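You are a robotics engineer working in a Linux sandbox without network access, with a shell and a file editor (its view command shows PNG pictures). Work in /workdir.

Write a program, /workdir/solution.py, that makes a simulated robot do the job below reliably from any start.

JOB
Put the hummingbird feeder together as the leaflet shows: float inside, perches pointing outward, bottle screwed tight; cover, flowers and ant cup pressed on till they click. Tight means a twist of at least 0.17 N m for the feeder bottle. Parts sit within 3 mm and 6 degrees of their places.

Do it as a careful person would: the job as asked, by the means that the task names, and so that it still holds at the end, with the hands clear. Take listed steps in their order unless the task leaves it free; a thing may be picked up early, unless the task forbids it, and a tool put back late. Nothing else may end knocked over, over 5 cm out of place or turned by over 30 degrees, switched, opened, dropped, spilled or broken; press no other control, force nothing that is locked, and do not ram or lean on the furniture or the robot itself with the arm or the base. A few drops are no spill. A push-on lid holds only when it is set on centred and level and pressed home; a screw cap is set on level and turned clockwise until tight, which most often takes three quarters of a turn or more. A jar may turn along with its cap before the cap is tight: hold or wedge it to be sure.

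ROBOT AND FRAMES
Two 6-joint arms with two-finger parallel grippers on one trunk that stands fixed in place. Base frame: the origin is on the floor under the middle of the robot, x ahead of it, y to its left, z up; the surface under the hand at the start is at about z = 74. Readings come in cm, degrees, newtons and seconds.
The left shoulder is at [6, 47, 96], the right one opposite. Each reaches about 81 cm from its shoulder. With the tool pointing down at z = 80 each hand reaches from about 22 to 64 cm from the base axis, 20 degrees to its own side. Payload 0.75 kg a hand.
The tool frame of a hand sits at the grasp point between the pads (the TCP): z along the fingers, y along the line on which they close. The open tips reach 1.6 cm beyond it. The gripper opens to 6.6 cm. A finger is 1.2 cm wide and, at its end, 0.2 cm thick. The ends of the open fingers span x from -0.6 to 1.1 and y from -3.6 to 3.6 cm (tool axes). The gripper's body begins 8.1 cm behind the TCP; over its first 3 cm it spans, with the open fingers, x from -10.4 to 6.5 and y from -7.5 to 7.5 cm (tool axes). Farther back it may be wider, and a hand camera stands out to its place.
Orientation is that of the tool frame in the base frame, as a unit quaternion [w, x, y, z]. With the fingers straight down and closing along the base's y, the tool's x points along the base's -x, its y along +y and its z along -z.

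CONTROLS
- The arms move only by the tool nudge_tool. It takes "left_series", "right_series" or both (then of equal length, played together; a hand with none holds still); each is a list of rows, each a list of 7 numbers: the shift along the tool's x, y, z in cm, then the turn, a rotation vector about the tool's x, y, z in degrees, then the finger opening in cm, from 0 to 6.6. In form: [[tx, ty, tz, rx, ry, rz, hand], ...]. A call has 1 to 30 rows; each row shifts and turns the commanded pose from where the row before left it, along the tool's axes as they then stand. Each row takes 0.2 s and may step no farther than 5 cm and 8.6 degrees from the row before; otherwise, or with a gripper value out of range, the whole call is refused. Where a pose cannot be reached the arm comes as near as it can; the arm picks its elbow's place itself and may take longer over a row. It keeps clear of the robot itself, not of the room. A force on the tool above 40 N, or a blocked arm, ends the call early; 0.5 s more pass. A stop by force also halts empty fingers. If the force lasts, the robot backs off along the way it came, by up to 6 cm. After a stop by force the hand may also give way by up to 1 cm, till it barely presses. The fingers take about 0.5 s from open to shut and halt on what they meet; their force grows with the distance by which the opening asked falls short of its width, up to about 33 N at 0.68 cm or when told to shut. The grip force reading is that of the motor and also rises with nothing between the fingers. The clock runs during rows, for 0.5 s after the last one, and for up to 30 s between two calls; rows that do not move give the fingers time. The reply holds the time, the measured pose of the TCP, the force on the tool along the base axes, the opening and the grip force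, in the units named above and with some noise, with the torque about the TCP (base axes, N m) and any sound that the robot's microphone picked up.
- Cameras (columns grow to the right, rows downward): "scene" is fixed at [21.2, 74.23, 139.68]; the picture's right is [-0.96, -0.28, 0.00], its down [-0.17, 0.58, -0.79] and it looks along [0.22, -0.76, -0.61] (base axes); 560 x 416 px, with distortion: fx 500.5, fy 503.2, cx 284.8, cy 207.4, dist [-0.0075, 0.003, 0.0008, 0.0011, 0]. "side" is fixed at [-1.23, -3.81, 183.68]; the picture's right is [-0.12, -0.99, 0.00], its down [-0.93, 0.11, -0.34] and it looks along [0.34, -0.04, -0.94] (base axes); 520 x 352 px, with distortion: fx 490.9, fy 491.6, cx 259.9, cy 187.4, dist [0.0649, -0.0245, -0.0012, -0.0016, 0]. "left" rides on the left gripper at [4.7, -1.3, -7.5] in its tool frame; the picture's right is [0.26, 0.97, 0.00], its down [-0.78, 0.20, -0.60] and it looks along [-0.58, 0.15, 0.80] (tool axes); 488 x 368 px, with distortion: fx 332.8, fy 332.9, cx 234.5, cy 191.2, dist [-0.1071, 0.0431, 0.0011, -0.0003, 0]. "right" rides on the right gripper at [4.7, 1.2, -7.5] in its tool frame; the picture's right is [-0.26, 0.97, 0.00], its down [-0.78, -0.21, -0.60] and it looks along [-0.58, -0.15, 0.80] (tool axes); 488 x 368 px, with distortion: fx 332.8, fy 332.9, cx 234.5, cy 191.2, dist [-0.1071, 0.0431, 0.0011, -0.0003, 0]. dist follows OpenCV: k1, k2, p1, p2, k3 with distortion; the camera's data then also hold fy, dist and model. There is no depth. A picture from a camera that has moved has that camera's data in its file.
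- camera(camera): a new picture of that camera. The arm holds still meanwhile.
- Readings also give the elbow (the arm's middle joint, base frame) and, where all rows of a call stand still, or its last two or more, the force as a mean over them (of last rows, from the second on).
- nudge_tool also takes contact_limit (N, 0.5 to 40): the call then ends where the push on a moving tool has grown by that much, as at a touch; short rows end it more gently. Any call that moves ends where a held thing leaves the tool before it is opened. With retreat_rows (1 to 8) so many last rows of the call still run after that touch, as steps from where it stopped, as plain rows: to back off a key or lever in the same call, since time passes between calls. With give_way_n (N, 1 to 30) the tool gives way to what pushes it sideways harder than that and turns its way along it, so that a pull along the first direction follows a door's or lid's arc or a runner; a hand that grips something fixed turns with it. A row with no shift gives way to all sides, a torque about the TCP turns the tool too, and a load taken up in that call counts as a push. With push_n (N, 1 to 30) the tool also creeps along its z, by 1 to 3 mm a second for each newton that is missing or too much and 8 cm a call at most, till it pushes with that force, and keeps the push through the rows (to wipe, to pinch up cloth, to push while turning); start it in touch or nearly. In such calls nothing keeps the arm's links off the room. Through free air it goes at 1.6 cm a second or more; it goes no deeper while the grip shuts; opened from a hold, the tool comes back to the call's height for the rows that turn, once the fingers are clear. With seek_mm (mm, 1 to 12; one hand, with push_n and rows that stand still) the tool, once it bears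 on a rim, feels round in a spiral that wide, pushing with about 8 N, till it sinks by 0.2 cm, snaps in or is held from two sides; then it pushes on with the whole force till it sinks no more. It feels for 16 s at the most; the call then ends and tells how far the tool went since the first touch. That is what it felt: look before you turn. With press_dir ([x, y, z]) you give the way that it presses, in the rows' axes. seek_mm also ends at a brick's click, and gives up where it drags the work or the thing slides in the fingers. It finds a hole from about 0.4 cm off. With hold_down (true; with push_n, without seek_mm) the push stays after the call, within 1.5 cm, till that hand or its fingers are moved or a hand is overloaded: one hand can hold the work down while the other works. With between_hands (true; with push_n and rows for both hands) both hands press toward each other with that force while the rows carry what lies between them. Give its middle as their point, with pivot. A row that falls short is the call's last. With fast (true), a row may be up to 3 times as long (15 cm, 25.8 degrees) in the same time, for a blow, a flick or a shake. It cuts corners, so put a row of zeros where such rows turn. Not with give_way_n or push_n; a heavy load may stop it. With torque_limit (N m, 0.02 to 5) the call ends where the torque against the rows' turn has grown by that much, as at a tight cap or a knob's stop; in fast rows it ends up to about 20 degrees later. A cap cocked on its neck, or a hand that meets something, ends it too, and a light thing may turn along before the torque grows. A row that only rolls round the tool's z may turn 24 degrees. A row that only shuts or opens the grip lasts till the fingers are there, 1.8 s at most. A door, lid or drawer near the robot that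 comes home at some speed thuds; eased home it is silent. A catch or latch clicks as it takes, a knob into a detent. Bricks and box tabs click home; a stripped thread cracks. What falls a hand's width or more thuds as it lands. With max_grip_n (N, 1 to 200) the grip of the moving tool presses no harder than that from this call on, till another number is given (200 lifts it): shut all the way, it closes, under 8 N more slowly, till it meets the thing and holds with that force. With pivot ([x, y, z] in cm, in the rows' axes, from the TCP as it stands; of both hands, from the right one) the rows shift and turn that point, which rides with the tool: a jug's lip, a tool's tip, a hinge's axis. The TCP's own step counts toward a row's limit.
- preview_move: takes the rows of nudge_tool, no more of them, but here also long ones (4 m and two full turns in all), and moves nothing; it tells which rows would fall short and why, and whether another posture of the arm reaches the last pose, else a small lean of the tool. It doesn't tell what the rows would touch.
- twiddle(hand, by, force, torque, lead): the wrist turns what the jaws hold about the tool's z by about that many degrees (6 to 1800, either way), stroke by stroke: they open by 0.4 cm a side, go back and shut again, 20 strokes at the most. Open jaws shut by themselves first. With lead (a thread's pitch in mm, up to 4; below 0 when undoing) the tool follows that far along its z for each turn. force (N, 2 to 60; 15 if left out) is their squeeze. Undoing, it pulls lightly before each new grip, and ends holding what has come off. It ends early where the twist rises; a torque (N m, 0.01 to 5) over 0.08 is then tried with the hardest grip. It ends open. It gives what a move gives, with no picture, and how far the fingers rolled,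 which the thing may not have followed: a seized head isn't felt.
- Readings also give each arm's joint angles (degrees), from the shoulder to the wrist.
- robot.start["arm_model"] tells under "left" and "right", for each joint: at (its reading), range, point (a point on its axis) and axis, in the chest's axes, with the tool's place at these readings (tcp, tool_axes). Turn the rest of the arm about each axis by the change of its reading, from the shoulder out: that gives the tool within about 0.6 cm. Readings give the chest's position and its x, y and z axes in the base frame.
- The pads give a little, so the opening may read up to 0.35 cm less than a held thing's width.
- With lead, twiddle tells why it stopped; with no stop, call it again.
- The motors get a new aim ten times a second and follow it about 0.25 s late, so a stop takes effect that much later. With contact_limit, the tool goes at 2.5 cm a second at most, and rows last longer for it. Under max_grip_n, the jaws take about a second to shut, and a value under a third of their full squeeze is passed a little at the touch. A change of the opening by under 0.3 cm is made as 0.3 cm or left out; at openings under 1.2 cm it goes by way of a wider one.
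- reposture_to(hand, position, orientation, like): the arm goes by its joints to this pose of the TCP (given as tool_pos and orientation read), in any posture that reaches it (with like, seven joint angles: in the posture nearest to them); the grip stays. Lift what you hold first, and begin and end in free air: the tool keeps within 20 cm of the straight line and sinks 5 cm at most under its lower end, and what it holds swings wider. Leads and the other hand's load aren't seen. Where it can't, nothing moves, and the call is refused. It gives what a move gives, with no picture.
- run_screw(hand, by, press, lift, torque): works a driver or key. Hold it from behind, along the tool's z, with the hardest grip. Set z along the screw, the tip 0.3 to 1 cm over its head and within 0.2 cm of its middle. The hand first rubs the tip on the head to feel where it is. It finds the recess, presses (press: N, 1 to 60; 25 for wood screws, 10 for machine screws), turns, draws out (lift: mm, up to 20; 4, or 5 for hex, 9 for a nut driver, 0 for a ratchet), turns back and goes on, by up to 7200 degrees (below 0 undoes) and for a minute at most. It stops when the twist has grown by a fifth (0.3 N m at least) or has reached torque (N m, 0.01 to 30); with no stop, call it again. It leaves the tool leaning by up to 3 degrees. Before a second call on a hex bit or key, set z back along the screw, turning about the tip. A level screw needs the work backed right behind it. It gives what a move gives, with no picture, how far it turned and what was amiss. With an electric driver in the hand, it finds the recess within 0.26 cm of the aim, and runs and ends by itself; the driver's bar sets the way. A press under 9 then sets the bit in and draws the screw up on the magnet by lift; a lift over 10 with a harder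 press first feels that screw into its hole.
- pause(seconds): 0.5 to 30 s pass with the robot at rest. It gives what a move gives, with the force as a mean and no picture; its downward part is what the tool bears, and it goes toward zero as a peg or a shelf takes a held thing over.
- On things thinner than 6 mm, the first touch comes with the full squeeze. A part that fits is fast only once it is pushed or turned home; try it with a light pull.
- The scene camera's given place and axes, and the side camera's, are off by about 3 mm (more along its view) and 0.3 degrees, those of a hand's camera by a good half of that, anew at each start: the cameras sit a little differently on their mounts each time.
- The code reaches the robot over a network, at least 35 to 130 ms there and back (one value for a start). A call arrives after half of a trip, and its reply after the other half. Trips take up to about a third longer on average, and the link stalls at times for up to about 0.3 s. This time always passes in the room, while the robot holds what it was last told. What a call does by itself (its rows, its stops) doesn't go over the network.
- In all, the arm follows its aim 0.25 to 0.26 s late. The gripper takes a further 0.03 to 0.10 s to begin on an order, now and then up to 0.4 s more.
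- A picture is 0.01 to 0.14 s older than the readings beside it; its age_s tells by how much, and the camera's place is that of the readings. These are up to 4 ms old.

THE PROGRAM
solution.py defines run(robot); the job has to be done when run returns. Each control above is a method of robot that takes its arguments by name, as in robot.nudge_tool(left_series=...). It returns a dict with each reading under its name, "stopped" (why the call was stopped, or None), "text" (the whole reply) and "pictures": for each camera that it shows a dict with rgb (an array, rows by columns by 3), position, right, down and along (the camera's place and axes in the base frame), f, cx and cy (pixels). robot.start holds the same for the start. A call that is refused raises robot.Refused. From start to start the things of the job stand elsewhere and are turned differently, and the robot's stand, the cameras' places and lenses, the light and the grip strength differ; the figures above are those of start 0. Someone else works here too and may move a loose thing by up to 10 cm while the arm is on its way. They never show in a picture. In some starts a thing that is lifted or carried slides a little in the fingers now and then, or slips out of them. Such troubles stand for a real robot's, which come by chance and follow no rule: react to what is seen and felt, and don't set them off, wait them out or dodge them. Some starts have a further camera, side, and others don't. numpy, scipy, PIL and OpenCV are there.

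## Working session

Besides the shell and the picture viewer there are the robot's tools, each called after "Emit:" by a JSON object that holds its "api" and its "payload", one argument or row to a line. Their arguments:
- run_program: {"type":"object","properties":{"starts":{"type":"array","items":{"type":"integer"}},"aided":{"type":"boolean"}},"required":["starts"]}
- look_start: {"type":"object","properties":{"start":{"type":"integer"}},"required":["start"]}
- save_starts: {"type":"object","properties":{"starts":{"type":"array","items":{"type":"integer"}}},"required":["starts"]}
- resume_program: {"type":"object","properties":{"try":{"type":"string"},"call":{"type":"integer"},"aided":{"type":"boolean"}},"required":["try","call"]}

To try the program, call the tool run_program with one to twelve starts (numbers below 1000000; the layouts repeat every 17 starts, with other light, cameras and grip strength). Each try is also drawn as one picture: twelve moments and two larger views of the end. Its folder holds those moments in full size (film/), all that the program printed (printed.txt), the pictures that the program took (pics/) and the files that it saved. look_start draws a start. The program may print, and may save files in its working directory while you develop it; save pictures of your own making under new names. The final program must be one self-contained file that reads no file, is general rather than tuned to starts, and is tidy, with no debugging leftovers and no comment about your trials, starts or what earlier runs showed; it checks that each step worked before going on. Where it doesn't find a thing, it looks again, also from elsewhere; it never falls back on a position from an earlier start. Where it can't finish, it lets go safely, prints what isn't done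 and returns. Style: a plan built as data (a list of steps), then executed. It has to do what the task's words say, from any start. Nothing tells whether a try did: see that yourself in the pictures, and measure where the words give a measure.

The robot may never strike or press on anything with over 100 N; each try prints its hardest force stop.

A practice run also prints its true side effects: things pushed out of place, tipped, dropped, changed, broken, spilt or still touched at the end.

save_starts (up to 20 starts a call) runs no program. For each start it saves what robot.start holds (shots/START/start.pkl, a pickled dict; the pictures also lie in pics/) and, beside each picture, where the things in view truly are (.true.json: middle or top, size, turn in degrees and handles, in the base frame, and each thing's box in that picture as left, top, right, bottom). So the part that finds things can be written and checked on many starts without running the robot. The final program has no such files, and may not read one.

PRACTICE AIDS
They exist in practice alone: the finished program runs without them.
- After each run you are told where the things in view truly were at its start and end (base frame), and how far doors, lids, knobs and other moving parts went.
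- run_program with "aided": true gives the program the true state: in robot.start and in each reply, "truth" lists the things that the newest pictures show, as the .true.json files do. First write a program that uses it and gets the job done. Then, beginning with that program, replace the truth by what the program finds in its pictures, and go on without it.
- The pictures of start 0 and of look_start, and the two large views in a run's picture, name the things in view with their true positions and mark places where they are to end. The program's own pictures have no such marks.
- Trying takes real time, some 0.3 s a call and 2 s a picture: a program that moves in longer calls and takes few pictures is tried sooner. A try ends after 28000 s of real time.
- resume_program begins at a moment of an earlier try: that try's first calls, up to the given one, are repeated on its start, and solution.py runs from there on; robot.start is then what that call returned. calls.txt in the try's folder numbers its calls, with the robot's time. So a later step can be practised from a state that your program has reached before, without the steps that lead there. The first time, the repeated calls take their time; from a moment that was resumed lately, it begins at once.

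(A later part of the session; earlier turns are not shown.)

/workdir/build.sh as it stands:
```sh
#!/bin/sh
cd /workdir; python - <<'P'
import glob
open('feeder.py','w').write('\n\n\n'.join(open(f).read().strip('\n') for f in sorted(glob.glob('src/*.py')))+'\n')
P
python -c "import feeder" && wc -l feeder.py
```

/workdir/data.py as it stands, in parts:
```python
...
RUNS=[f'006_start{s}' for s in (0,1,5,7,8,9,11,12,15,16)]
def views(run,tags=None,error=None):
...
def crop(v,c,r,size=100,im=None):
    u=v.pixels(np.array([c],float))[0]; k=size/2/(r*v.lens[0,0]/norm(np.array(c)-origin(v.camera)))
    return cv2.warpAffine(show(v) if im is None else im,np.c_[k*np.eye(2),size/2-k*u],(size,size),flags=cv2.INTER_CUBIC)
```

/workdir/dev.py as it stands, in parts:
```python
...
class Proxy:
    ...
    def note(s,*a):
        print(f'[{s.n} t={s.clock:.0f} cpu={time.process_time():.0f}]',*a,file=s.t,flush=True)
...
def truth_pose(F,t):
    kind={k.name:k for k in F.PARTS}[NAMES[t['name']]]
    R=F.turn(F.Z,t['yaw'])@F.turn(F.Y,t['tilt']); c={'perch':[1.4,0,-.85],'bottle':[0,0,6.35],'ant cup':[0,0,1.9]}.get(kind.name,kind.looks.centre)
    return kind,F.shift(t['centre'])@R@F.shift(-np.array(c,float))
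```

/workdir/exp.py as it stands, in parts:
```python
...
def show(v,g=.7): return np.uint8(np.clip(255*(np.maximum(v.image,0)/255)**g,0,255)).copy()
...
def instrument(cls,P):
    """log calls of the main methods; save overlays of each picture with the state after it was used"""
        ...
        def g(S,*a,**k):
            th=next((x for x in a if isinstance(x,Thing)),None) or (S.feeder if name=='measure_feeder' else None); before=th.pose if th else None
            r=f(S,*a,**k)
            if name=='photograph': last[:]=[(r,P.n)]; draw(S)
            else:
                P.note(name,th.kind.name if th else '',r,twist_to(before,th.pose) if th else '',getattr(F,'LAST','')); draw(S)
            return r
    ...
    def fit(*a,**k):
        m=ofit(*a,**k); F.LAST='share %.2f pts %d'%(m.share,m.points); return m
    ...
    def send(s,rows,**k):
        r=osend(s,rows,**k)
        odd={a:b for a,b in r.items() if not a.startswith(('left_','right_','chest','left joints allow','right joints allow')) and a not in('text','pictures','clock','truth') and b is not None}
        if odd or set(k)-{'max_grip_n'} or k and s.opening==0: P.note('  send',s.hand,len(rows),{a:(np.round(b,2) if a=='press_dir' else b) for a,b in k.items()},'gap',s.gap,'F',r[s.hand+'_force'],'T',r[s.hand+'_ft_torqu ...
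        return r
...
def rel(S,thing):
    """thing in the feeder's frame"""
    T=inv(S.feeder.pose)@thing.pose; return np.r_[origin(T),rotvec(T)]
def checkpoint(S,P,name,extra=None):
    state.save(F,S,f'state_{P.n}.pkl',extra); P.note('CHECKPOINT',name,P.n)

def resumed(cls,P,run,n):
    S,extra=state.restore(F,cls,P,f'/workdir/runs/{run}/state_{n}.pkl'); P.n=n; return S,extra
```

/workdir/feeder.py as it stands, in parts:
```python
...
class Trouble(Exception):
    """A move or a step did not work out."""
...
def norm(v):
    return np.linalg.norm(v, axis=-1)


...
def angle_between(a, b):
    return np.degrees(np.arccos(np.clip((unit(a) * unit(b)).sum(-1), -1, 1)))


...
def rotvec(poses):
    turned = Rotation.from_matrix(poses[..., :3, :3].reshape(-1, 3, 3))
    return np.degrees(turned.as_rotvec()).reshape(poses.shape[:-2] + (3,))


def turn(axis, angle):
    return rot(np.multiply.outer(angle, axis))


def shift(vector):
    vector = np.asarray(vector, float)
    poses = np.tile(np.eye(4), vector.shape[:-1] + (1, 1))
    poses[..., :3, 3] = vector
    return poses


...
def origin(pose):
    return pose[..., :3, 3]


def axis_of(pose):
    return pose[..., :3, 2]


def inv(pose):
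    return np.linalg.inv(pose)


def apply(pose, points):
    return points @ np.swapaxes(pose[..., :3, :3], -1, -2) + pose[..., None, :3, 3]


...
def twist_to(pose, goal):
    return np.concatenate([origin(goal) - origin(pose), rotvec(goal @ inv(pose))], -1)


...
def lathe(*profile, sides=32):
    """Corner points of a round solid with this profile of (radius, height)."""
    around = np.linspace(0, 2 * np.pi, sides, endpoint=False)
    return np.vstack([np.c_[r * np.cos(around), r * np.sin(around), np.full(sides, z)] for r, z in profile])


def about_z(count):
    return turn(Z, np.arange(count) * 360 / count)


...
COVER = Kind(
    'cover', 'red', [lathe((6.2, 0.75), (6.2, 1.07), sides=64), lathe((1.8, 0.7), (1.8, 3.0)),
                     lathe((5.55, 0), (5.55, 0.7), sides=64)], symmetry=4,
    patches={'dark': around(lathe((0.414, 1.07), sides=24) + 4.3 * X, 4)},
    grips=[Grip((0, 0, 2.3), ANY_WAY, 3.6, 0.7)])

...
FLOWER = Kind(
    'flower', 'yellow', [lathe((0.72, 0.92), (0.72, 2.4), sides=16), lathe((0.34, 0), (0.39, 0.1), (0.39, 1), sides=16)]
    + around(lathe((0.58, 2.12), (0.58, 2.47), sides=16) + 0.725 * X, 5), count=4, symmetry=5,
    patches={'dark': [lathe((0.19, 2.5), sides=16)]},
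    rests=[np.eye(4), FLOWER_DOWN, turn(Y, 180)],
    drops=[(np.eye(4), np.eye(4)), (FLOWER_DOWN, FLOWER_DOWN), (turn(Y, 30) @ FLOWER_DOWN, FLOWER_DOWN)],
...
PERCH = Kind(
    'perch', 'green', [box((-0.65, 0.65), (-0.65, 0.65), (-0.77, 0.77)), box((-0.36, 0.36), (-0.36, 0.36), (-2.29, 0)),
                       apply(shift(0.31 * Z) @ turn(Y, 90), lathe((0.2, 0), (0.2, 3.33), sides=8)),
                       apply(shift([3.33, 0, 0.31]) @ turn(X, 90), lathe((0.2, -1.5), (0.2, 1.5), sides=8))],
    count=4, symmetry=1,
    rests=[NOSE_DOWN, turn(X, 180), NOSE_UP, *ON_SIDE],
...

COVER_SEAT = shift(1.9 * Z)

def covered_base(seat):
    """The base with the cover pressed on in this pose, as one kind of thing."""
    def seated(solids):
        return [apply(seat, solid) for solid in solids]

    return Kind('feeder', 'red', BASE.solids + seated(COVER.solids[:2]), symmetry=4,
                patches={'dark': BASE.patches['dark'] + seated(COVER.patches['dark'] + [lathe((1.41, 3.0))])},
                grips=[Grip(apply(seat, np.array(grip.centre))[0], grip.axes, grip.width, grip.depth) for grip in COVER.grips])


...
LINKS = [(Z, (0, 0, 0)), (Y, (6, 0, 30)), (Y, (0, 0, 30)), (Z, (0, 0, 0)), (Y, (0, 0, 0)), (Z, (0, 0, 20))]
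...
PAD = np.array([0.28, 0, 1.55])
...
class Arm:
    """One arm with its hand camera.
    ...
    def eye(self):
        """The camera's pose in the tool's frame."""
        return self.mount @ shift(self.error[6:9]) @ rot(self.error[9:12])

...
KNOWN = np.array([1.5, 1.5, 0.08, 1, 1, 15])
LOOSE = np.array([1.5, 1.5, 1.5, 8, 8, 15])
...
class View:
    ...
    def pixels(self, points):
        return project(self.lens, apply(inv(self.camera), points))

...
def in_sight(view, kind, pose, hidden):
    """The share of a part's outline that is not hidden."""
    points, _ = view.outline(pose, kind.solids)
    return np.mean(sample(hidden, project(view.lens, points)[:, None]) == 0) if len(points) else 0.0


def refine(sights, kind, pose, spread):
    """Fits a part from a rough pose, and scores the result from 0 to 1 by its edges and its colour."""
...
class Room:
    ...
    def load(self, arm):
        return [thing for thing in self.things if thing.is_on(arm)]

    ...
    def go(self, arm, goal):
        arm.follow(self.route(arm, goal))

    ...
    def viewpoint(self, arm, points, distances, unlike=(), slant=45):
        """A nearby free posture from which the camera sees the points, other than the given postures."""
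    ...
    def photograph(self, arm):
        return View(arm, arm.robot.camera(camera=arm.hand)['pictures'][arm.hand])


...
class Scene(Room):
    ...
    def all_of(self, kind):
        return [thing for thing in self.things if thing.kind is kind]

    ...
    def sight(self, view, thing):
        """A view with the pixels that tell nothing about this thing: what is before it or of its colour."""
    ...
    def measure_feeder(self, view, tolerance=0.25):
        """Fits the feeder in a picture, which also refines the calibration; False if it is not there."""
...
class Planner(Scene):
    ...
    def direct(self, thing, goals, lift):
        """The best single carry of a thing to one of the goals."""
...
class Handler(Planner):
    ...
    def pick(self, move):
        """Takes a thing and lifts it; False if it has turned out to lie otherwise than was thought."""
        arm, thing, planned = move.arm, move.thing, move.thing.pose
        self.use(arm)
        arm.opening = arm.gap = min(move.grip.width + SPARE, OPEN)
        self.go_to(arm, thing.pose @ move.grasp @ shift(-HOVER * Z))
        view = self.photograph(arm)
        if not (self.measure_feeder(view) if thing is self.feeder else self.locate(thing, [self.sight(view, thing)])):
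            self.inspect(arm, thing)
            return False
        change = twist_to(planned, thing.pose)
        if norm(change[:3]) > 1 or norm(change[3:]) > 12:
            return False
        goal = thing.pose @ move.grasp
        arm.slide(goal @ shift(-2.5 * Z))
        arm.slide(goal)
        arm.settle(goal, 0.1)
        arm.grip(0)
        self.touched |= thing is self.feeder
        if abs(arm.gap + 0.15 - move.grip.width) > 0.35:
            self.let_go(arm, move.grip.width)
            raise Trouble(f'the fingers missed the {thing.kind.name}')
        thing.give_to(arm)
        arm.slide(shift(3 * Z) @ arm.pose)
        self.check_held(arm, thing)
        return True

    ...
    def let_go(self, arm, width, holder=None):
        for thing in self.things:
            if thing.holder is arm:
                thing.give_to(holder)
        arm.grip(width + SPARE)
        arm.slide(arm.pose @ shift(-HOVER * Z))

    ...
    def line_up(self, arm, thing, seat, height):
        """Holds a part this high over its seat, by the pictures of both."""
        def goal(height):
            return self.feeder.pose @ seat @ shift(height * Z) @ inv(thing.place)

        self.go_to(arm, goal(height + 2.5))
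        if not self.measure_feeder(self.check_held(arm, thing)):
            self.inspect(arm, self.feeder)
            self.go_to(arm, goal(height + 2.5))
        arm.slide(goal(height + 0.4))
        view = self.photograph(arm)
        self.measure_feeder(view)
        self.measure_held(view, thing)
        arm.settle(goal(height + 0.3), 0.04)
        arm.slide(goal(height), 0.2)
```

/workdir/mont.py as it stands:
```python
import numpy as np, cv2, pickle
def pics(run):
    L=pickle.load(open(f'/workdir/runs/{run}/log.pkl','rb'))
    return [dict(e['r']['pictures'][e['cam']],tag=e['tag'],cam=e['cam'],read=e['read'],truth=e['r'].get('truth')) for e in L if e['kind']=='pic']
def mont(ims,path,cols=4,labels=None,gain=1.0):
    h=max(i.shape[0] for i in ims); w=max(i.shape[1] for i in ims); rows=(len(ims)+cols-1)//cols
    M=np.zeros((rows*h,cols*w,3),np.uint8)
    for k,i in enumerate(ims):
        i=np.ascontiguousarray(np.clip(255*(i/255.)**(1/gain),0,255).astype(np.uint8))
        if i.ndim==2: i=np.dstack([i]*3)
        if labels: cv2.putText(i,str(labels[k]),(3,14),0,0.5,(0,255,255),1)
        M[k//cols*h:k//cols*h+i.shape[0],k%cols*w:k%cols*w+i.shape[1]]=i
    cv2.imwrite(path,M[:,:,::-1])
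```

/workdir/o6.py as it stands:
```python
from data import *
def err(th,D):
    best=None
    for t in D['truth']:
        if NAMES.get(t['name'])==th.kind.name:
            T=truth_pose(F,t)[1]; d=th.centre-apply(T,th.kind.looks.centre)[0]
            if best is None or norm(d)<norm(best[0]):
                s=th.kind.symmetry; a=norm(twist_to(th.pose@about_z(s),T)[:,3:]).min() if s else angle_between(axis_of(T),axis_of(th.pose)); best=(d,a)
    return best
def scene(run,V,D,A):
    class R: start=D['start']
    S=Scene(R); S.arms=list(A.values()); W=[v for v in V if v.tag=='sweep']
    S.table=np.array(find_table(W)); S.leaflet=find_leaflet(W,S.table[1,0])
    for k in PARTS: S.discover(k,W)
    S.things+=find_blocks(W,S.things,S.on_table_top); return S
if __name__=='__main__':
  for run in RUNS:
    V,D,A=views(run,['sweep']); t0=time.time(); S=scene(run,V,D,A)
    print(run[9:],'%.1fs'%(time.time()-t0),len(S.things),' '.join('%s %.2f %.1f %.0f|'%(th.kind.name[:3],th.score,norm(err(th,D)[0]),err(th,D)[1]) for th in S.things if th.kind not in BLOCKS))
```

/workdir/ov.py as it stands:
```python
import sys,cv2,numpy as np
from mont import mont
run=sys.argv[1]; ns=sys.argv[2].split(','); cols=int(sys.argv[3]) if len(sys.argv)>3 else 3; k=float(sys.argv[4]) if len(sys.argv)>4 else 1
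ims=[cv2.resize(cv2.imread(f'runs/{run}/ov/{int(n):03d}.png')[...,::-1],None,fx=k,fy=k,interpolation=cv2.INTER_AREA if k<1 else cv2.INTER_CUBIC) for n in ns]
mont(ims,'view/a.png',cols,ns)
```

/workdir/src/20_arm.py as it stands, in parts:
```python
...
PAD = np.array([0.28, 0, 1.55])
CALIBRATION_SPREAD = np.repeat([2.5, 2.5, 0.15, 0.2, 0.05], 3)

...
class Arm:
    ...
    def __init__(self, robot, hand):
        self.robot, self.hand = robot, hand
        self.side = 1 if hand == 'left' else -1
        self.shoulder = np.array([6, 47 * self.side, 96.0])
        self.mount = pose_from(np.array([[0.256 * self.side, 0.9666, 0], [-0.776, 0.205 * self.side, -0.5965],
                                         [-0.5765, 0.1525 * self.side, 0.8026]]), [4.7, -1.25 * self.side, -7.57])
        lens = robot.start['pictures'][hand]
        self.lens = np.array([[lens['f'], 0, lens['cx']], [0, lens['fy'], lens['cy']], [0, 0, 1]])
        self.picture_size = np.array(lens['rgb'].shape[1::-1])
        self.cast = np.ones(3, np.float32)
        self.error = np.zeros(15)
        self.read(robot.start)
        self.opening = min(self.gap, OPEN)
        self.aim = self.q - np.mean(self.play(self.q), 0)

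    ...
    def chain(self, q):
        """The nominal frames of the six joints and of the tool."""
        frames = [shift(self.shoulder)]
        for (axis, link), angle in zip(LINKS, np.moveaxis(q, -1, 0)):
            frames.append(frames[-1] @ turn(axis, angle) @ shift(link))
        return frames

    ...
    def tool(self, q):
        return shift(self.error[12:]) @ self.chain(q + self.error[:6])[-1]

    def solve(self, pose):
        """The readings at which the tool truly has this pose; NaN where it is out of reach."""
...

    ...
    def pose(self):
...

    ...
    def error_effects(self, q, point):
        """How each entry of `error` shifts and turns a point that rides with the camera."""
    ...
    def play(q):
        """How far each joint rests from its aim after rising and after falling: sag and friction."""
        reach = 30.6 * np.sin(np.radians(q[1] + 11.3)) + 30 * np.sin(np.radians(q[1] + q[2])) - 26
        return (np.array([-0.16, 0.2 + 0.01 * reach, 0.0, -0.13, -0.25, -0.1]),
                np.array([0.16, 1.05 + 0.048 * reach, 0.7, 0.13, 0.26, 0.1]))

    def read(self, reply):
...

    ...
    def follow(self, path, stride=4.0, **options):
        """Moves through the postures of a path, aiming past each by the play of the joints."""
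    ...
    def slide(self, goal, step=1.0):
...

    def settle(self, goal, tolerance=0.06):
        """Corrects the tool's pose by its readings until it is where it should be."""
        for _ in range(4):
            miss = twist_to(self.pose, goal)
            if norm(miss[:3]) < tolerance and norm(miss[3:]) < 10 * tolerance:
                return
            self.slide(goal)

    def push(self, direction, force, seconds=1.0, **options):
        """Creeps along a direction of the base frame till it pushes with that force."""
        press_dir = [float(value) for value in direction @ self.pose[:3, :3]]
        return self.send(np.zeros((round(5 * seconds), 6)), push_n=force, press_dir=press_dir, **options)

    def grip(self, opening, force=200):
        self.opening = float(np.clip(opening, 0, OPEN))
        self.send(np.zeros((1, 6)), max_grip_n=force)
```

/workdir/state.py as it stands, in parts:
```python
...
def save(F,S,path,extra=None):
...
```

```bash
cd /workdir && cat runs/008_start6/log.txt | cut -c1-260
```

```text
[76 t=131 cpu=1] free 0 [ 0.  0.  0.  0.  0. -0.]
[77 t=133 cpu=1] [0. 0. 0. 0. 0. 0.] defl [ 0.12 -0.42 -0.12  0.12 -0.11 -0.13] tau [-0.13 -0.47 -0.33 -0.04 -0.02 -0.01] F [-0.1  -0.54  0.99] tip [25.39  6.   74.18]
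[78 t=135 cpu=1] [0. 1. 0. 0. 0. 0.] defl [ 0.12  0.29 -0.1  -0.37 -0.13  0.79] tau [-0.03 -4.53 -1.58  0.04  0.39 -0.03] F [-1.    1.85 10.93] tip [25.47  6.16 73.96]
[79 t=137 cpu=1] [0. 2. 0. 0. 0. 0.] defl [ 0.11  1.28 -0.09 -0.37 -0.14  0.88] tau [ 0.19 -9.45 -2.83  0.21  1.29 -0.02] F [-2.    5.12 23.89] tip [25.48  6.16 73.96]
[80 t=137 cpu=1] loaded 0 [ 0.  0.  0.  0.  0. -0.]
[81 t=139 cpu=1] [0. 3. 0. 0. 0. 0.] defl [ 0.12  2.24  0.02 -0.46 -0.3   0.95] tau [  0.19 -12.71  -3.4    0.26   1.93  -0.03] F [-3.49  8.2  32.52] tip [25.5   6.16 73.97]
[82 t=140 cpu=1] [0. 4. 0. 0. 0. 0.] defl [ 0.12  3.24  0.02 -0.46 -0.3   0.95] tau [  0.15 -13.45  -3.45   0.25   2.17  -0.04] F [-4.01  8.99 34.71] tip [25.5   6.16 73.97]
[83 t=140 cpu=1] loaded 0 [ 0.  0.  0.  0.  0. -0.]
[84 t=142 cpu=1] [0.7 4.  0.  0.  0.  0. ] defl [ 0.82  3.24  0.02 -0.46 -0.3   0.95] tau [  0.11 -13.41  -3.21   0.27   2.27  -0.01] F [-4.36  9.72 34.86] tip [25.5   6.16 73.97]
[85 t=143 cpu=1]   send left 6 {} gap 0.0 F [-4.3, 9.5, 34.8] T [-0.07, -0.21, 0.06] {'left hand out of reach, approached as far as the arm can': "row 1 (row 1: the arm would meet the robot's body; short by 0.4 cm and 0.0 degrees)"}
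[85 t=143 cpu=1] Traceback (most recent call last):
  File "solution.py", line 18, in run
    r=command(arm,a0+o); h=arm.hand; fr=arm.chain(arm.q); F_=np.array(r[h+'_mean force']); T_=np.array(r[h+'_ft_torque']); p=origin(fr[-1])
                                                                      ~^^^^^^^^^^^^^^^^^
KeyError: 'left_mean force'
```

```bash
cd /workdir
cat > c1.py <<'E'
from o6 import *
ims=[]
for run in RUNS[:6]:
    V,D,A=views(run,['sweep','cover']); 
    t=[t for t in D['truth'] if t['name']=='feeder cover'][0]; T=truth_pose(F,t)[1]
    c=[(angle_between(origin(v.camera)-origin(T),Z),v) for v in V if in_sight(v,COVER,T,v.blocked)>.7]
    a,v=max(c,key=lambda x:x[0]); m=refine([(v,v.blocked)],COVER,T,KNOWN); im=crop(v,apply(m.pose,2*Z)[0],3.2,330,show(v,.5))
    u0=v.pixels(apply(m.pose,2*Z))[0]; k=330/2/(3.2*v.lens[0,0]/norm(apply(m.pose,2*Z)[0]-origin(v.camera)))
    for x,y in (v.pixels(apply(m.pose,lathe((1.8,3),(1.8,1.07),(1.4,3),sides=24)))-u0)*k+165: cv2.circle(im,(int(x),int(y)),1,(0,255,255),-1)
    ims.append(im); print(a)
mont(ims,'view/a.png',3)
E
python c1.py
```

```text
39.58979044631166
33.943704748257645
42.233113189974866
27.601866159354387
25.362364297636425
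38.320693280450065
```

View /workdir/view/a.png

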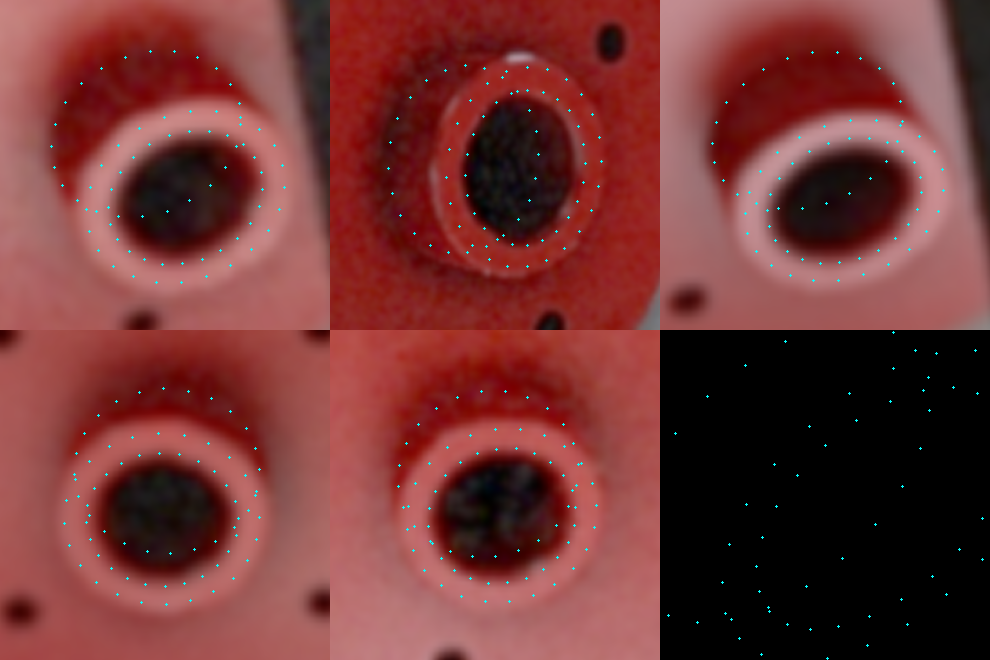

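```bash
cd /workdir && cat > ed.py <<'E'
def sub(f,a,b):
    f=f if '/' in f or not f[0].isdigit() else [g for g in __import__('glob').glob('/workdir/src/*.py') if g.split('/')[-1].startswith(f)][0]
    s=open(f).read(); assert s.count(a)==1,(f,a,s.count(a)); open(f,'w').write(s.replace(a,b))
def between(f,a,b,new):
    f=f if '/' in f or not f[0].isdigit() else [g for g in __import__('glob').glob('/workdir/src/*.py') if g.split('/')[-1].startswith(f)][0]
    s=open(f).read(); assert s.count(a)==1,(f,a,s.count(a)); i=s.index(a); j=s.index(b,i+1) if b else len(s); open(f,'w').write(s[:i]+new+s[j:])
E
python - <<'P'
from ed import *
sub('10',"lathe((1.8, 0.7), (1.8, 3.0))","lathe((1.95, 0.7), (1.95, 3.0))")
sub('10',"ANY_WAY, 3.6, 0.7","ANY_WAY, 3.9, 0.7")
sub('10',"lathe((1.41, 3.0))","lathe((1.35, 3.0))")
between('20',"    def push(self","    def grip(",'''    def lean(self, goal, force, **options):
        """Aims at a pose in such a way that the tool presses with this force if it is held there.

        Only the loaded joints are aimed further; a plain aim beyond the pose would tilt the wrist.
        """
        q = self.solve(goal)
        frames = self.chain(q)
        torques = [frame[:3, :3] @ axis @ np.cross(origin(goal) - origin(frame), force) / 100
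                   for frame, (axis, _) in zip(frames, LINKS)]
        rising, falling = self.play(q)
        aim = q - np.where(np.abs(q - self.q) < 0.05, np.clip(q - self.aim, rising, falling),
                           np.where(q > self.q, rising, falling)) + torques / STIFFNESS
        aim[1] = q[1] - rising[1] + torques[1] / STIFFNESS[1]
        poses = self.chain(np.linspace(self.aim, aim, 3))[-1]
        steps = inv(poses[:-1]) @ poses[1:]
        self.send(np.c_[origin(steps), rotvec(steps)], **options)
        self.aim = aim
        return self.reply

''')
sub('20',"CALIBRATION_SPREAD =","STIFFNESS = np.array([5, 4.9, 18, 5, 10, 5])\nCALIBRATION_SPREAD =")
P
./build.sh
cat > solution.py <<'E'
import sys; sys.path.insert(0,'/workdir')
from exp import *
def run(robot):
    P=Proxy(robot); instrument(Handler,P); out=[]
    try:
        S,(m,seat)=resumed(Handler,P,'007_start6',114); arm,th=m.arm,m.thing
        home=S.feeder.pose@seat@inv(th.place)
        for f in (0,0,0,0,0,0,4,8,12,16,20,24,28,32,36):
            h=(origin(arm.pose)-origin(home))[2]
            r=arm.lean(shift((h-.15)*Z)@home,-f*Z); P.note(f,rel(S,th),r['left_force'],r['left_ft_torque'])
            if any('sound' in k or 'click' in str(v) for k,v in r.items()): P.note(r['text']); break
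        arm.lean(arm.pose,0*Z); P.note('relaxed',rel(S,th))
        S.photograph(arm)
        S.let_go(arm,3.9,S.feeder); v=S.photograph(arm); checkpoint(S,P,'cover')
    except Exception: P.note(traceback.format_exc())
E
```

```text
1438 feeder.py
```

Emit:
{"api": "resume_program", "payload": {
  "try": "007_start6",
  "call": 114
}}

```text
start 6: the program ran to its end; ended at 213 s after 20 calls; force stops 0; side effects: none; picture: runs/009_start6/film.png
truly, at the start (base frame, cm): feeder base middle [35.4, -2.6, 75.3], turned -44.0 degrees; feeder float middle [28.2, 24.0, 74.9], turned -13.0 degrees; feeder perch middle [57.5, -25.1, 74.5], turned 6.0 degrees; feeder perch middle [33.6, -45.9, 74.5], turned -98.0 degrees; feeder perch middle [26.7, -18.7, 74.5], turned 174.0 degrees; feeder perch middle [25.7, -40.5, 74.5], turned -120.0 degrees; feeder cover middle [34.7, 36.8, 75.5], turned -164.0 degrees; feeder flower middle [46.2, 37.9, 75.2], turned 45.0 degrees; feeder flower middle [37.6, 14.0, 75.2], turned -71.0 degrees; feeder flower middle [51.7, 11.7, 75.2], turned -112.0 degrees; feeder flower middle [51.8, 3.9, 75.2], turned 110.0 degrees; feeder bottle middle [62.3, -37.2, 76.6], turned -41.0 degrees; ant cup middle [63.9, -27.1, 75.9], turned -175.0 degrees; perch block middle [33.5, -28.0, 74.9], turned -90.0 degrees; bottle block middle [47.5, -21.0, 74.9], turned -90.0 degrees; flower block middle [48.5, 24.0, 74.8], turned -90.0 degrees
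truly, at the end (base frame, cm): feeder base middle [35.4, -2.5, 75.3], turned -44.0 degrees; feeder float middle [35.4, -2.4, 75.3], turned 79.0 degrees; feeder perch middle [57.5, -25.1, 74.5], turned 6.0 degrees; feeder perch middle [33.6, -45.9, 74.5], turned -98.0 degrees; feeder perch middle [26.7, -18.7, 74.5], turned 174.0 degrees; feeder perch middle [25.7, -40.5, 74.5], turned -120.0 degrees; feeder cover middle [35.4, -2.5, 77.5], turned -43.0 degrees; feeder flower middle [46.2, 37.9, 75.2], turned 45.0 degrees; feeder flower middle [37.6, 14.0, 75.2], turned -71.0 degrees; feeder flower middle [51.7, 11.7, 75.2], turned -112.0 degrees; feeder flower middle [51.8, 3.9, 75.2], turned 110.0 degrees; feeder bottle middle [62.3, -37.2, 76.6], turned -41.0 degrees; ant cup middle [63.9, -27.1, 75.9], turned -175.0 degrees; bottle block middle [47.5, -21.0, 74.9], turned -90.0 degrees; perch block middle [33.5, -28.0, 74.9], turned -90.0 degrees; feeder leaflet middle [65.2, 1.9, 87.3], turned -90.0 degrees
```

```bash
cd /workdir && cat runs/009_start6/log.txt | cut -c1-260
```

```text
[115 t=196 cpu=1] 0 [-0.09  0.12  2.61  0.36  0.04 89.98] [0.1, -1.2, -0.2] [0.04, 0.01, -0.03]
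[116 t=197 cpu=1] 0 [ 0.04  0.03  2.51  0.1   0.11 89.88] [-2.2, 2.0, -0.1] [0.01, 0.04, 0.03]
[117 t=198 cpu=1] 0 [-0.04  0.05  2.45  0.09 -0.   90.1 ] [-0.8, 2.3, -0.3] [0.03, 0.02, 0.01]
[118 t=199 cpu=1] 0 [-0.1  -0.1   2.43 -0.11  0.29 89.84] [0.3, -0.4, 0.0] [0.06, 0.01, -0.03]
[119 t=200 cpu=1] 0 [-0.02  0.23  2.19  0.25 -0.34 89.9 ] [2.4, -2.4, 2.6] [-0.07, 0.06, 0.01]
[120 t=201 cpu=1] 0 [-0.03  0.1   2.21  0.27 -0.22 89.75] [-2.8, 4.6, 1.6] [0.1, 0.09, 0.0]
[121 t=202 cpu=1] 4 [-0.06 -0.04  2.19  0.02  0.26 89.89] [-1.5, 1.5, 8.6] [0.25, 0.08, 0.04]
[122 t=202 cpu=1] 8 [-0.04 -0.02  2.19  0.08 -0.02 89.89] [-1.2, 1.9, 7.7] [-0.02, -0.03, 0.02]
[123 t=204 cpu=1] 12 [-0.03 -0.04  2.18  0.08 -0.01 90.  ] [-2.3, 3.2, 16.6] [0.12, 0.14, 0.0]
[124 t=204 cpu=1] 16 [-0.04 -0.05  2.17 -0.01  0.14 90.  ] [-3.1, 4.1, 20.1] [0.06, 0.21, 0.02]
[125 t=206 cpu=1]   send left 2 {} gap 3.8 F [-3.2, 2.8, 24.7] T [0.16, 0.3, 0.02] {'heard': 'snap'}
[125 t=206 cpu=1] 20 [-0.02 -0.    2.11 -0.04  0.02 90.01] [-3.2, 2.8, 24.7] [0.16, 0.3, 0.02]
[126 t=206 cpu=1] 24 [-0.03 -0.01  2.12 -0.04  0.02 90.01] [-4.1, 6.5, 26.9] [0.16, -0.03, 0.07]
[127 t=208 cpu=1] 28 [-0.02 -0.01  2.12 -0.04  0.02 90.01] [-3.7, 7.2, 29.6] [0.18, 0.02, 0.05]
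[128 t=208 cpu=1] 32 [-0.01 -0.02  2.12 -0.04  0.02 90.01] [-3.1, 6.9, 35.1] [0.18, 0.11, -0.03]
[129 t=210 cpu=1] 36 [-0.01 -0.02  2.11 -0.04  0.02 90.01] [-5.4, 7.5, 36.3] [0.17, 0.11, 0.01]
[130 t=210 cpu=1] relaxed [-0.07  0.    2.07  0.21 -0.04 90.11]
[134 t=213 cpu=1] CHECKPOINT cover 134
```

```bash
cd /workdir && cat > solution.py <<'E'
import sys; sys.path.insert(0,'/workdir')
from exp import *
def run(robot):
    P=Proxy(robot); instrument(Handler,P); out=[]
    try:
        S,_=resumed(Handler,P,'009_start6',134); arm=S.arms[0]; rng=np.random.default_rng(1)
        def command(aim,n=1,still=0):
            poses=arm.chain(np.linspace(arm.aim,aim,n+1))[-1]; st=inv(poses[:-1])@poses[1:]
            r=arm.send(np.r_[np.c_[origin(st),rotvec(st)],np.zeros((still,6))]); arm.aim=aim; out.append(np.r_[aim,arm.q,n,still])
        arm.slide(shift(4*Z)@arm.pose); a0=arm.aim.copy(); span=np.array([.5,1.6,.8,.5,.6,.5])
        for n,still,steps in((1,0,6),(3,2,6)):
            for s in(1,-1,-1,1):
                for i in range(steps): command(arm.aim+s*span/steps*[1,1,-1,1,-1,1],n,still)
        for i in range(30): command(a0+rng.uniform(-1,1,6)*span,1+2*(i>14))
    except Exception: P.note(traceback.format_exc())
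    np.save('small.npy',out)
E
```

```text
(no output)
```

Emit:
{"api": "resume_program", "payload": {
  "try": "009_start6",
  "call": 134
}}

```text
start 6: the program ran to its end; ended at 302 s after 79 calls; force stops 0; side effects: none; picture: runs/010_start6/film.png
truly, at the start (base frame, cm): feeder base middle [35.4, -2.6, 75.3], turned -44.0 degrees; feeder float middle [28.2, 24.0, 74.9], turned -13.0 degrees; feeder perch middle [57.5, -25.1, 74.5], turned 6.0 degrees; feeder perch middle [33.6, -45.9, 74.5], turned -98.0 degrees; feeder perch middle [26.7, -18.7, 74.5], turned 174.0 degrees; feeder perch middle [25.7, -40.5, 74.5], turned -120.0 degrees; feeder cover middle [34.7, 36.8, 75.5], turned -164.0 degrees; feeder flower middle [46.2, 37.9, 75.2], turned 45.0 degrees; feeder flower middle [37.6, 14.0, 75.2], turned -71.0 degrees; feeder flower middle [51.7, 11.7, 75.2], turned -112.0 degrees; feeder flower middle [51.8, 3.9, 75.2], turned 110.0 degrees; feeder bottle middle [62.3, -37.2, 76.6], turned -41.0 degrees; ant cup middle [63.9, -27.1, 75.9], turned -175.0 degrees; perch block middle [33.5, -28.0, 74.9], turned -90.0 degrees; bottle block middle [47.5, -21.0, 74.9], turned -90.0 degrees; flower block middle [48.5, 24.0, 74.8], turned -90.0 degrees
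truly, at the end (base frame, cm): feeder base middle [35.4, -2.5, 75.3], turned -44.0 degrees; feeder float middle [35.4, -2.4, 75.3], turned 79.0 degrees; feeder perch middle [57.5, -25.1, 74.5], turned 6.0 degrees; feeder perch middle [33.6, -45.9, 74.5], turned -98.0 degrees; feeder perch middle [26.7, -18.7, 74.5], turned 174.0 degrees; feeder perch middle [25.7, -40.5, 74.5], turned -120.0 degrees; feeder cover middle [35.4, -2.5, 77.5], turned -43.0 degrees; feeder flower middle [46.2, 37.9, 75.2], turned 45.0 degrees; feeder flower middle [37.6, 14.0, 75.2], turned -71.0 degrees; feeder flower middle [51.7, 11.7, 75.2], turned -112.0 degrees; feeder flower middle [51.8, 3.9, 75.2], turned 110.0 degrees; feeder bottle middle [62.3, -37.2, 76.6], turned -41.0 degrees; ant cup middle [63.9, -27.1, 75.9], turned -175.0 degrees; bottle block middle [47.5, -21.0, 74.9], turned -90.0 degrees; perch block middle [33.5, -28.0, 74.9], turned -90.0 degrees; feeder leaflet middle [65.2, 1.9, 87.3], turned -90.0 degrees
```

```bash
cd /workdir && cat runs/010_start6/log.txt | cut -c1-260; cat > k2.py <<'E'
import numpy as np,cv2,sys
o=np.load(f'runs/{sys.argv[1]}/small.npy'); ims=[]
for j in range(6):
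    im=np.full((330,330,3),255,np.uint8); a=o[:,j]-o[:,j].mean(); q=o[:,6+j]-o[:,6+j].mean(); k=150/np.abs(a).max()
    P=np.int32(np.c_[165+k*a,165-k*q])
    cv2.polylines(im,[P[:24]],False,(255,0,0)); cv2.polylines(im,[P[24:48]],False,(0,0,255))
    for i,p in enumerate(P): cv2.circle(im,tuple(map(int,p)),2,(255,0,0) if i<24 else (0,0,255) if i<48 else (0,150,0),-1)
    cv2.putText(im,'j%d +-%.2f'%(j,150/k),(5,15),0,.5,(0,0,0)); ims.append(im)
from mont import mont
mont(ims,'view/a.png',3)
E
python k2.py 010_start6
```

```text
(no output)
```

View /workdir/view/a.png

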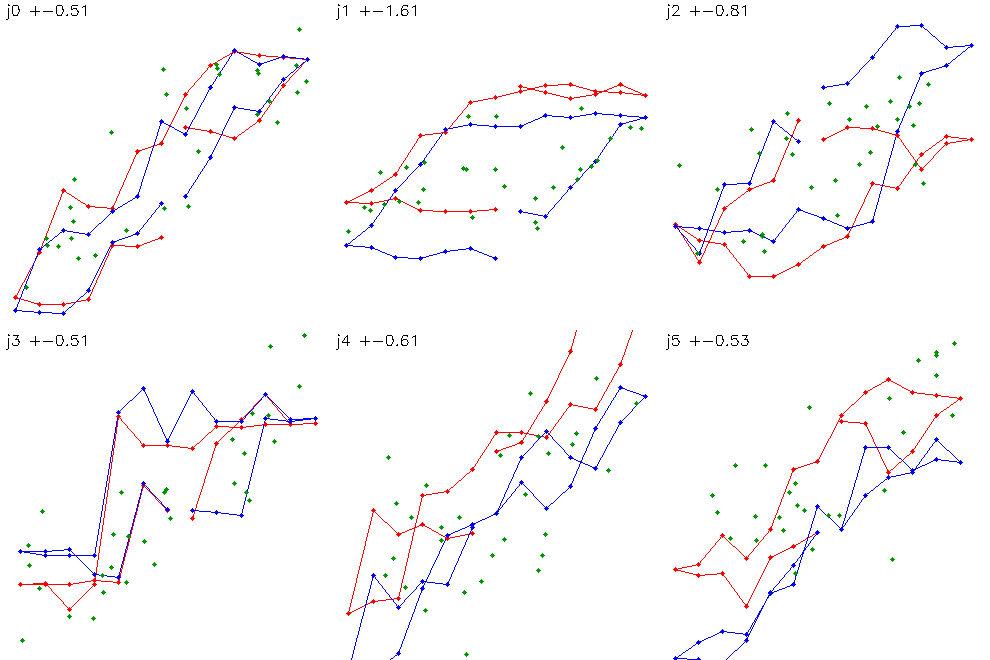

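```bash
cd /workdir && cat > k3.py <<'E'
from data import *
L=[e for e in load('010_start6') if e[1]=='nudge_tool'][1:]
for n,name,k,q,tag in L[:26]:
    print(np.array(k['left_series'][0][:6]),q['left_tool_pos'],q['left_joint angles'],q['left_elbow'],q['left_orientation'])
E
python k3.py; python -c "
from dev import *
e=[e for e in load('009_start6') if e[1]=='camera'][0]; print(e[3]['pictures'])"
```

```text
[-0.08  0.06  0.2  -0.1  -0.01  0.03] [35.35, -1.53, 87.98] [61.1, 45.9, 0.0, 53.3, -6.5, 76.9, 30.1] [18.39, 24.49, 112.62] [0.063, 0.277, 0.959, 0.015]
[-0.08  0.06  0.2  -0.1  -0.01  0.03] [35.49, -1.63, 88.23] [61.1, 45.9, 0.0, 52.8, -6.7, 77.1, 30.0] [18.39, 24.49, 112.62] [0.067, 0.277, 0.958, 0.014]
[-0.07  0.06  0.2  -0.1  -0.01  0.03] [35.5, -1.64, 88.33] [61.1, 45.9, 0.0, 52.6, -6.8, 77.2, 30.1] [18.39, 24.49, 112.62] [0.068, 0.276, 0.959, 0.014]
[-0.07  0.06  0.2  -0.1  -0.01  0.04] [35.6, -1.64, 88.34] [61.0, 45.9, 0.0, 52.6, -6.8, 77.1, 30.1] [18.49, 24.5, 112.59] [0.069, 0.276, 0.958, 0.014]
[-0.07  0.06  0.2  -0.1  -0.01  0.04] [35.71, -1.66, 88.39] [60.9, 45.9, 0.0, 52.6, -6.8, 77.0, 30.0] [18.49, 24.5, 112.59] [0.069, 0.276, 0.959, 0.013]
[-0.07  0.06  0.2  -0.1  -0.01  0.04] [35.82, -1.68, 88.41] [60.8, 45.9, 0.0, 52.5, -6.8, 76.9, 29.9] [18.5, 24.62, 112.6] [0.071, 0.276, 0.959, 0.011]
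[ 0.07 -0.06 -0.2   0.1   0.01 -0.04] [35.83, -1.69, 88.42] [60.8, 45.9, 0.0, 52.5, -6.8, 76.8, 29.9] [18.5, 24.62, 112.6] [0.071, 0.276, 0.959, 0.011]
[ 0.07 -0.06 -0.2   0.1   0.01 -0.04] [35.84, -1.69, 88.42] [60.8, 45.9, 0.0, 52.5, -6.8, 76.8, 29.9] [18.5, 24.62, 112.6] [0.071, 0.276, 0.959, 0.011]
[ 0.07 -0.06 -0.2   0.1   0.01 -0.04] [35.81, -1.61, 88.43] [60.8, 45.9, 0.0, 52.5, -6.8, 77.1, 29.9] [18.5, 24.62, 112.6] [0.069, 0.276, 0.959, 0.013]
[ 0.07 -0.06 -0.2   0.1   0.01 -0.03] [35.77, -1.63, 88.44] [60.8, 45.9, 0.0, 52.5, -6.8, 77.1, 30.0] [18.5, 24.62, 112.6] [0.069, 0.276, 0.959, 0.013]
[ 0.08 -0.06 -0.2   0.1   0.01 -0.03] [35.64, -1.65, 88.46] [61.0, 45.9, 0.0, 52.5, -6.8, 77.2, 30.1] [18.49, 24.49, 112.61] [0.068, 0.276, 0.959, 0.013]
[ 0.08 -0.06 -0.2   0.1   0.01 -0.03] [35.46, -1.66, 88.47] [61.1, 45.9, 0.0, 52.5, -6.8, 77.5, 30.2] [18.39, 24.5, 112.61] [0.067, 0.276, 0.959, 0.014]
[ 0.08 -0.06 -0.2   0.1   0.01 -0.03] [35.43, -1.66, 88.49] [61.1, 45.8, 0.0, 52.5, -6.7, 77.5, 30.3] [18.39, 24.5, 112.61] [0.067, 0.276, 0.959, 0.014]
[ 0.08 -0.06 -0.2   0.1   0.01 -0.03] [35.26, -1.68, 88.66] [61.3, 45.5, 0.0, 52.9, -6.7, 77.5, 30.4] [18.29, 24.62, 112.79] [0.068, 0.276, 0.959, 0.014]
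[ 0.08 -0.06 -0.2   0.1   0.01 -0.03] [35.08, -1.74, 88.68] [61.3, 45.4, 0.0, 52.9, -6.2, 77.5, 30.4] [18.29, 24.62, 112.79] [0.064, 0.274, 0.959, 0.011]
[ 0.08 -0.06 -0.2   0.1   0.01 -0.03] [35.09, -1.71, 88.99] [61.3, 45.0, 0.0, 53.0, -6.2, 77.6, 30.4] [18.2, 24.7, 113.0] [0.065, 0.274, 0.959, 0.009]
[ 0.08 -0.06 -0.2   0.1   0.01 -0.03] [34.9, -1.73, 89.11] [61.5, 44.9, 0.0, 53.0, -6.2, 77.8, 30.5] [18.1, 24.7, 113.1] [0.065, 0.275, 0.959, 0.01]
[ 0.08 -0.06 -0.2   0.1   0.01 -0.03] [34.73, -1.73, 89.23] [61.6, 44.7, 0.0, 53.1, -6.2, 78.1, 30.6] [18.01, 24.71, 113.11] [0.064, 0.276, 0.959, 0.011]
[-0.08  0.06  0.2  -0.1  -0.01  0.03] [34.71, -1.74, 89.25] [61.7, 44.7, 0.0, 53.1, -6.2, 78.1, 30.6] [18.01, 24.71, 113.11] [0.064, 0.276, 0.959, 0.011]
[-0.08  0.06  0.2  -0.1  -0.01  0.03] [34.72, -1.76, 89.27] [61.7, 44.7, 0.0, 53.1, -6.2, 78.0, 30.6] [18.01, 24.71, 113.11] [0.064, 0.276, 0.959, 0.011]
[-0.08  0.06  0.2  -0.1  -0.01  0.03] [34.77, -1.81, 89.31] [61.6, 44.7, 0.0, 53.1, -6.2, 77.8, 30.6] [18.01, 24.71, 113.11] [0.066, 0.275, 0.959, 0.009]
[-0.08  0.06  0.2  -0.1  -0.01  0.03] [34.95, -1.77, 89.31] [61.4, 44.7, 0.0, 53.0, -6.2, 77.7, 30.5] [18.1, 24.78, 113.1] [0.067, 0.275, 0.959, 0.008]
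[-0.08  0.06  0.2  -0.1  -0.01  0.03] [35.07, -1.77, 89.32] [61.4, 44.7, 0.0, 53.0, -6.5, 77.5, 30.4] [18.1, 24.78, 113.1] [0.07, 0.276, 0.959, 0.009]
[-0.08  0.06  0.2  -0.1  -0.01  0.03] [35.09, -1.8, 89.34] [61.4, 44.7, 0.0, 53.0, -6.5, 77.4, 30.4] [18.1, 24.78, 113.1] [0.07, 0.276, 0.959, 0.008]
[-0.03  0.02  0.07 -0.03 -0.    0.01] [35.26, -1.83, 89.37] [61.3, 44.7, 0.0, 53.0, -6.5, 77.2, 30.4] [18.18, 24.8, 113.09] [0.072, 0.275, 0.959, 0.006]
[-0.03  0.02  0.07 -0.03 -0.    0.01] [35.39, -1.8, 89.37] [61.1, 44.7, 0.0, 53.0, -6.5, 77.0, 30.3] [18.18, 24.8, 113.09] [0.073, 0.275, 0.959, 0.005]
{'left': {'position': array([30.5 , -0.47, 85.92]), 'right': array([0.3 , 0.95, 0.03]), 'down': array([ 0.68, -0.24,  0.7 ]), 'along': array([ 0.67, -0.18, -0.72]), 'f': 332.8, 'cx': 234.5, 'cy': 191.2, 'fy': 332.9, 'dist': array([-0.11,  0.04,  0.  , -0.  ,  0.  ]), 'model': 'radial', 'age_s': 0.045}}
```

```bash
cd /workdir
python - <<'P'
from ed import *
sub('10',"shift(1.9 * Z)","shift(2.0 * Z)")
sub('20','''[-0.16, 0.2 + 0.01 * reach, 0.0, -0.13, -0.25, -0.1]),
                np.array([0.16, 1.05 + 0.048 * reach, 0.7, 0.13, 0.26, 0.1]))''','''[-0.09, 0.25 + 0.01 * reach, 0.0, -0.13, -0.14, -0.1]),
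                np.array([0.09, 1.0 + 0.043 * reach, 0.7, 0.13, 0.14, 0.1]))''')
between('20',"    def settle(self","    def grip(",'''    def finely(self, goal):
        """A posture for a goal close by that spares the joints which move in jerks."""
        q = self.solve(goal)
        if np.isnan(q).any():
            raise Trouble(f'the {self.hand} arm cannot reach that far')
        q = np.where(JERKY & (np.abs(q - self.q) < 0.5), self.q, q)
        tip = apply(self.tool(q), self.tip)[0]
        slopes = self.error_effects(q, tip)[:3, :6] * ~JERKY
        return q + slopes.T @ np.linalg.solve(slopes @ slopes.T + 0.004 * np.eye(3), apply(goal, self.tip)[0] - tip)

    def miss(self, goal):
        return apply(goal, self.tip)[0] - apply(self.pose, self.tip)[0]

    def settle(self, goal, tolerance):
        """Corrects the tool's pose by its readings until it is where it should be."""
        for _ in range(6):
            if norm(self.miss(goal) * [1, 1, 0.4]) < tolerance:
                return
            self.follow([self.finely(goal)])

    def lean(self, goal, force, **options):
        """Aims at a pose close by in such a way that the tool presses down with this force if it is held there.

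        Only the loaded joints are aimed further; a plain aim beyond the pose would tilt the wrist.
        """
        q = self.finely(goal)
        rising, falling = self.play(q)
        play = np.where(np.abs(q - self.q) < 0.03, np.clip(q - self.aim + self.strained, rising, falling),
                        np.where(q > self.q, rising, falling))
        play[1] = rising[1]
        self.strained = -force * self.error_effects(q, origin(goal))[2, :6] * np.degrees(0.01) / STIFFNESS
        aim = q - play + self.strained
        poses = self.chain(np.linspace(self.aim, aim, 3))[-1]
        steps = inv(poses[:-1]) @ poses[1:]
        self.send(np.c_[origin(steps), rotvec(steps)], **options)
        self.aim = aim
        return self.reply

''')
sub('20',"CALIBRATION_SPREAD =","JERKY = np.array([False, False, True, True, False, True])\nCALIBRATION_SPREAD =")
sub('20',"        self.error = np.zeros(15)\n","        self.error, self.strained, self.tip = np.zeros(15), np.zeros(6), PAD\n")
sub('80','''        arm.slide(goal(height + 0.4))
''','''        arm.slide(goal(height + 0.5))
''')
sub('80','''        arm.settle(goal(height + 0.3), 0.04)
        arm.slide(goal(height), 0.2)
''','''        arm.tip = origin(thing.place @ shift(thing.kind.bulk.low * Z))
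        arm.settle(goal(height + 0.15), 0.04)
''')
sub('80','''        goal = thing.pose @ move.grasp
''','''        goal, arm.tip = thing.pose @ move.grasp, PAD
''')
P
./build.sh
cat > solution.py <<'E'
import sys; sys.path.insert(0,'/workdir')
from exp import *
def run(robot):
    P=Proxy(robot); instrument(Handler,P); out=[]
    try:
        S,_=resumed(Handler,P,'009_start6',134); arm=S.arms[0]
        for a in S.arms: a.strained=np.zeros(6); a.tip=PAD
        S.things.remove(S.all_of(COVER)[0]); seat=COVER_SEAT; S.feeder.kind=covered_base(seat); S.touched=True
        for i in range(2):
            S.go(arm,S.viewpoint(arm,apply(S.feeder.pose,lathe((8.5,1),(6,2.6),sides=12)),(20,25),arm.q[None],slant=35)); v=S.photograph(arm)
            for k in range(2):
                S.measure_feeder(v)
                c=fit([S.sight(v,S.feeder)],COVER,S.feeder.pose@seat,np.array([.1,.1,.1,.01,.01,3]),(3,2,2)); T=inv(S.feeder.pose)@c.pose
                P.note('cover',origin(T),rotvec(T),c.share); seat=COVER_SEAT@turn(Z,rotvec(T)[2]); S.feeder.kind=covered_base(seat)
        def fetch(th,seats,spins,lift):
            for _ in range(4):
                goals=(S.feeder.pose@seats[:,None]@about_z(spins)).reshape(-1,4,4)
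                m=S.direct(th,goals,lift); seat=inv(S.feeder.pose)@m.goal
                P.note('MOVE',th.kind.name,m.cost,m.arm.hand,angle_between(axis_of(th.pose@m.grasp),-Z),angle_between(axis_of(m.goal@m.grasp),-Z))
                if S.pick(m): return m,seat
        for kind,seats,spins,entry in((FLOWER,seat@about_z(4)@shift([4.3,0,.15]),20,.92),(PERCH,about_z(4)@shift([7.5,0,2.57]),1,1.52)):
          for th in sorted(S.all_of(kind),key=lambda t:norm(t.centre-S.feeder.centre))[:2]:
            m,st=fetch(th,seats,spins,3.5); arm=m.arm; seats=np.delete(seats,m.seat//spins,0)
            S.line_up(arm,th,st,entry); P.note('entry',rel(S,th)[:3]-origin(st)); checkpoint(S,P,'entry',(m,st))
            home=S.feeder.pose@st@inv(th.place); f=0
            for i in range(22):
                h=-arm.miss(home)[2]
                r=arm.lean(shift((h-.2)*Z)@home,f); P.note(f,twist_to(home,arm.pose),r[arm.hand+'_force'])
                if h+arm.miss(home)[2]<.06: f+=3
                if r.get('heard') or f>21: break
            arm.lean(arm.pose,0); S.photograph(arm)
            S.let_go(arm,m.grip.width,S.feeder); v=S.photograph(arm); S.measure_feeder(v)
            th.pose=refine([S.sight(v,th)],th.kind,th.pose,LOOSE).pose; P.note('seen',twist_to(S.feeder.pose@st,th.pose)); checkpoint(S,P,'done')
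    except Exception: P.note(traceback.format_exc())
E
```

```text
1450 feeder.py
```

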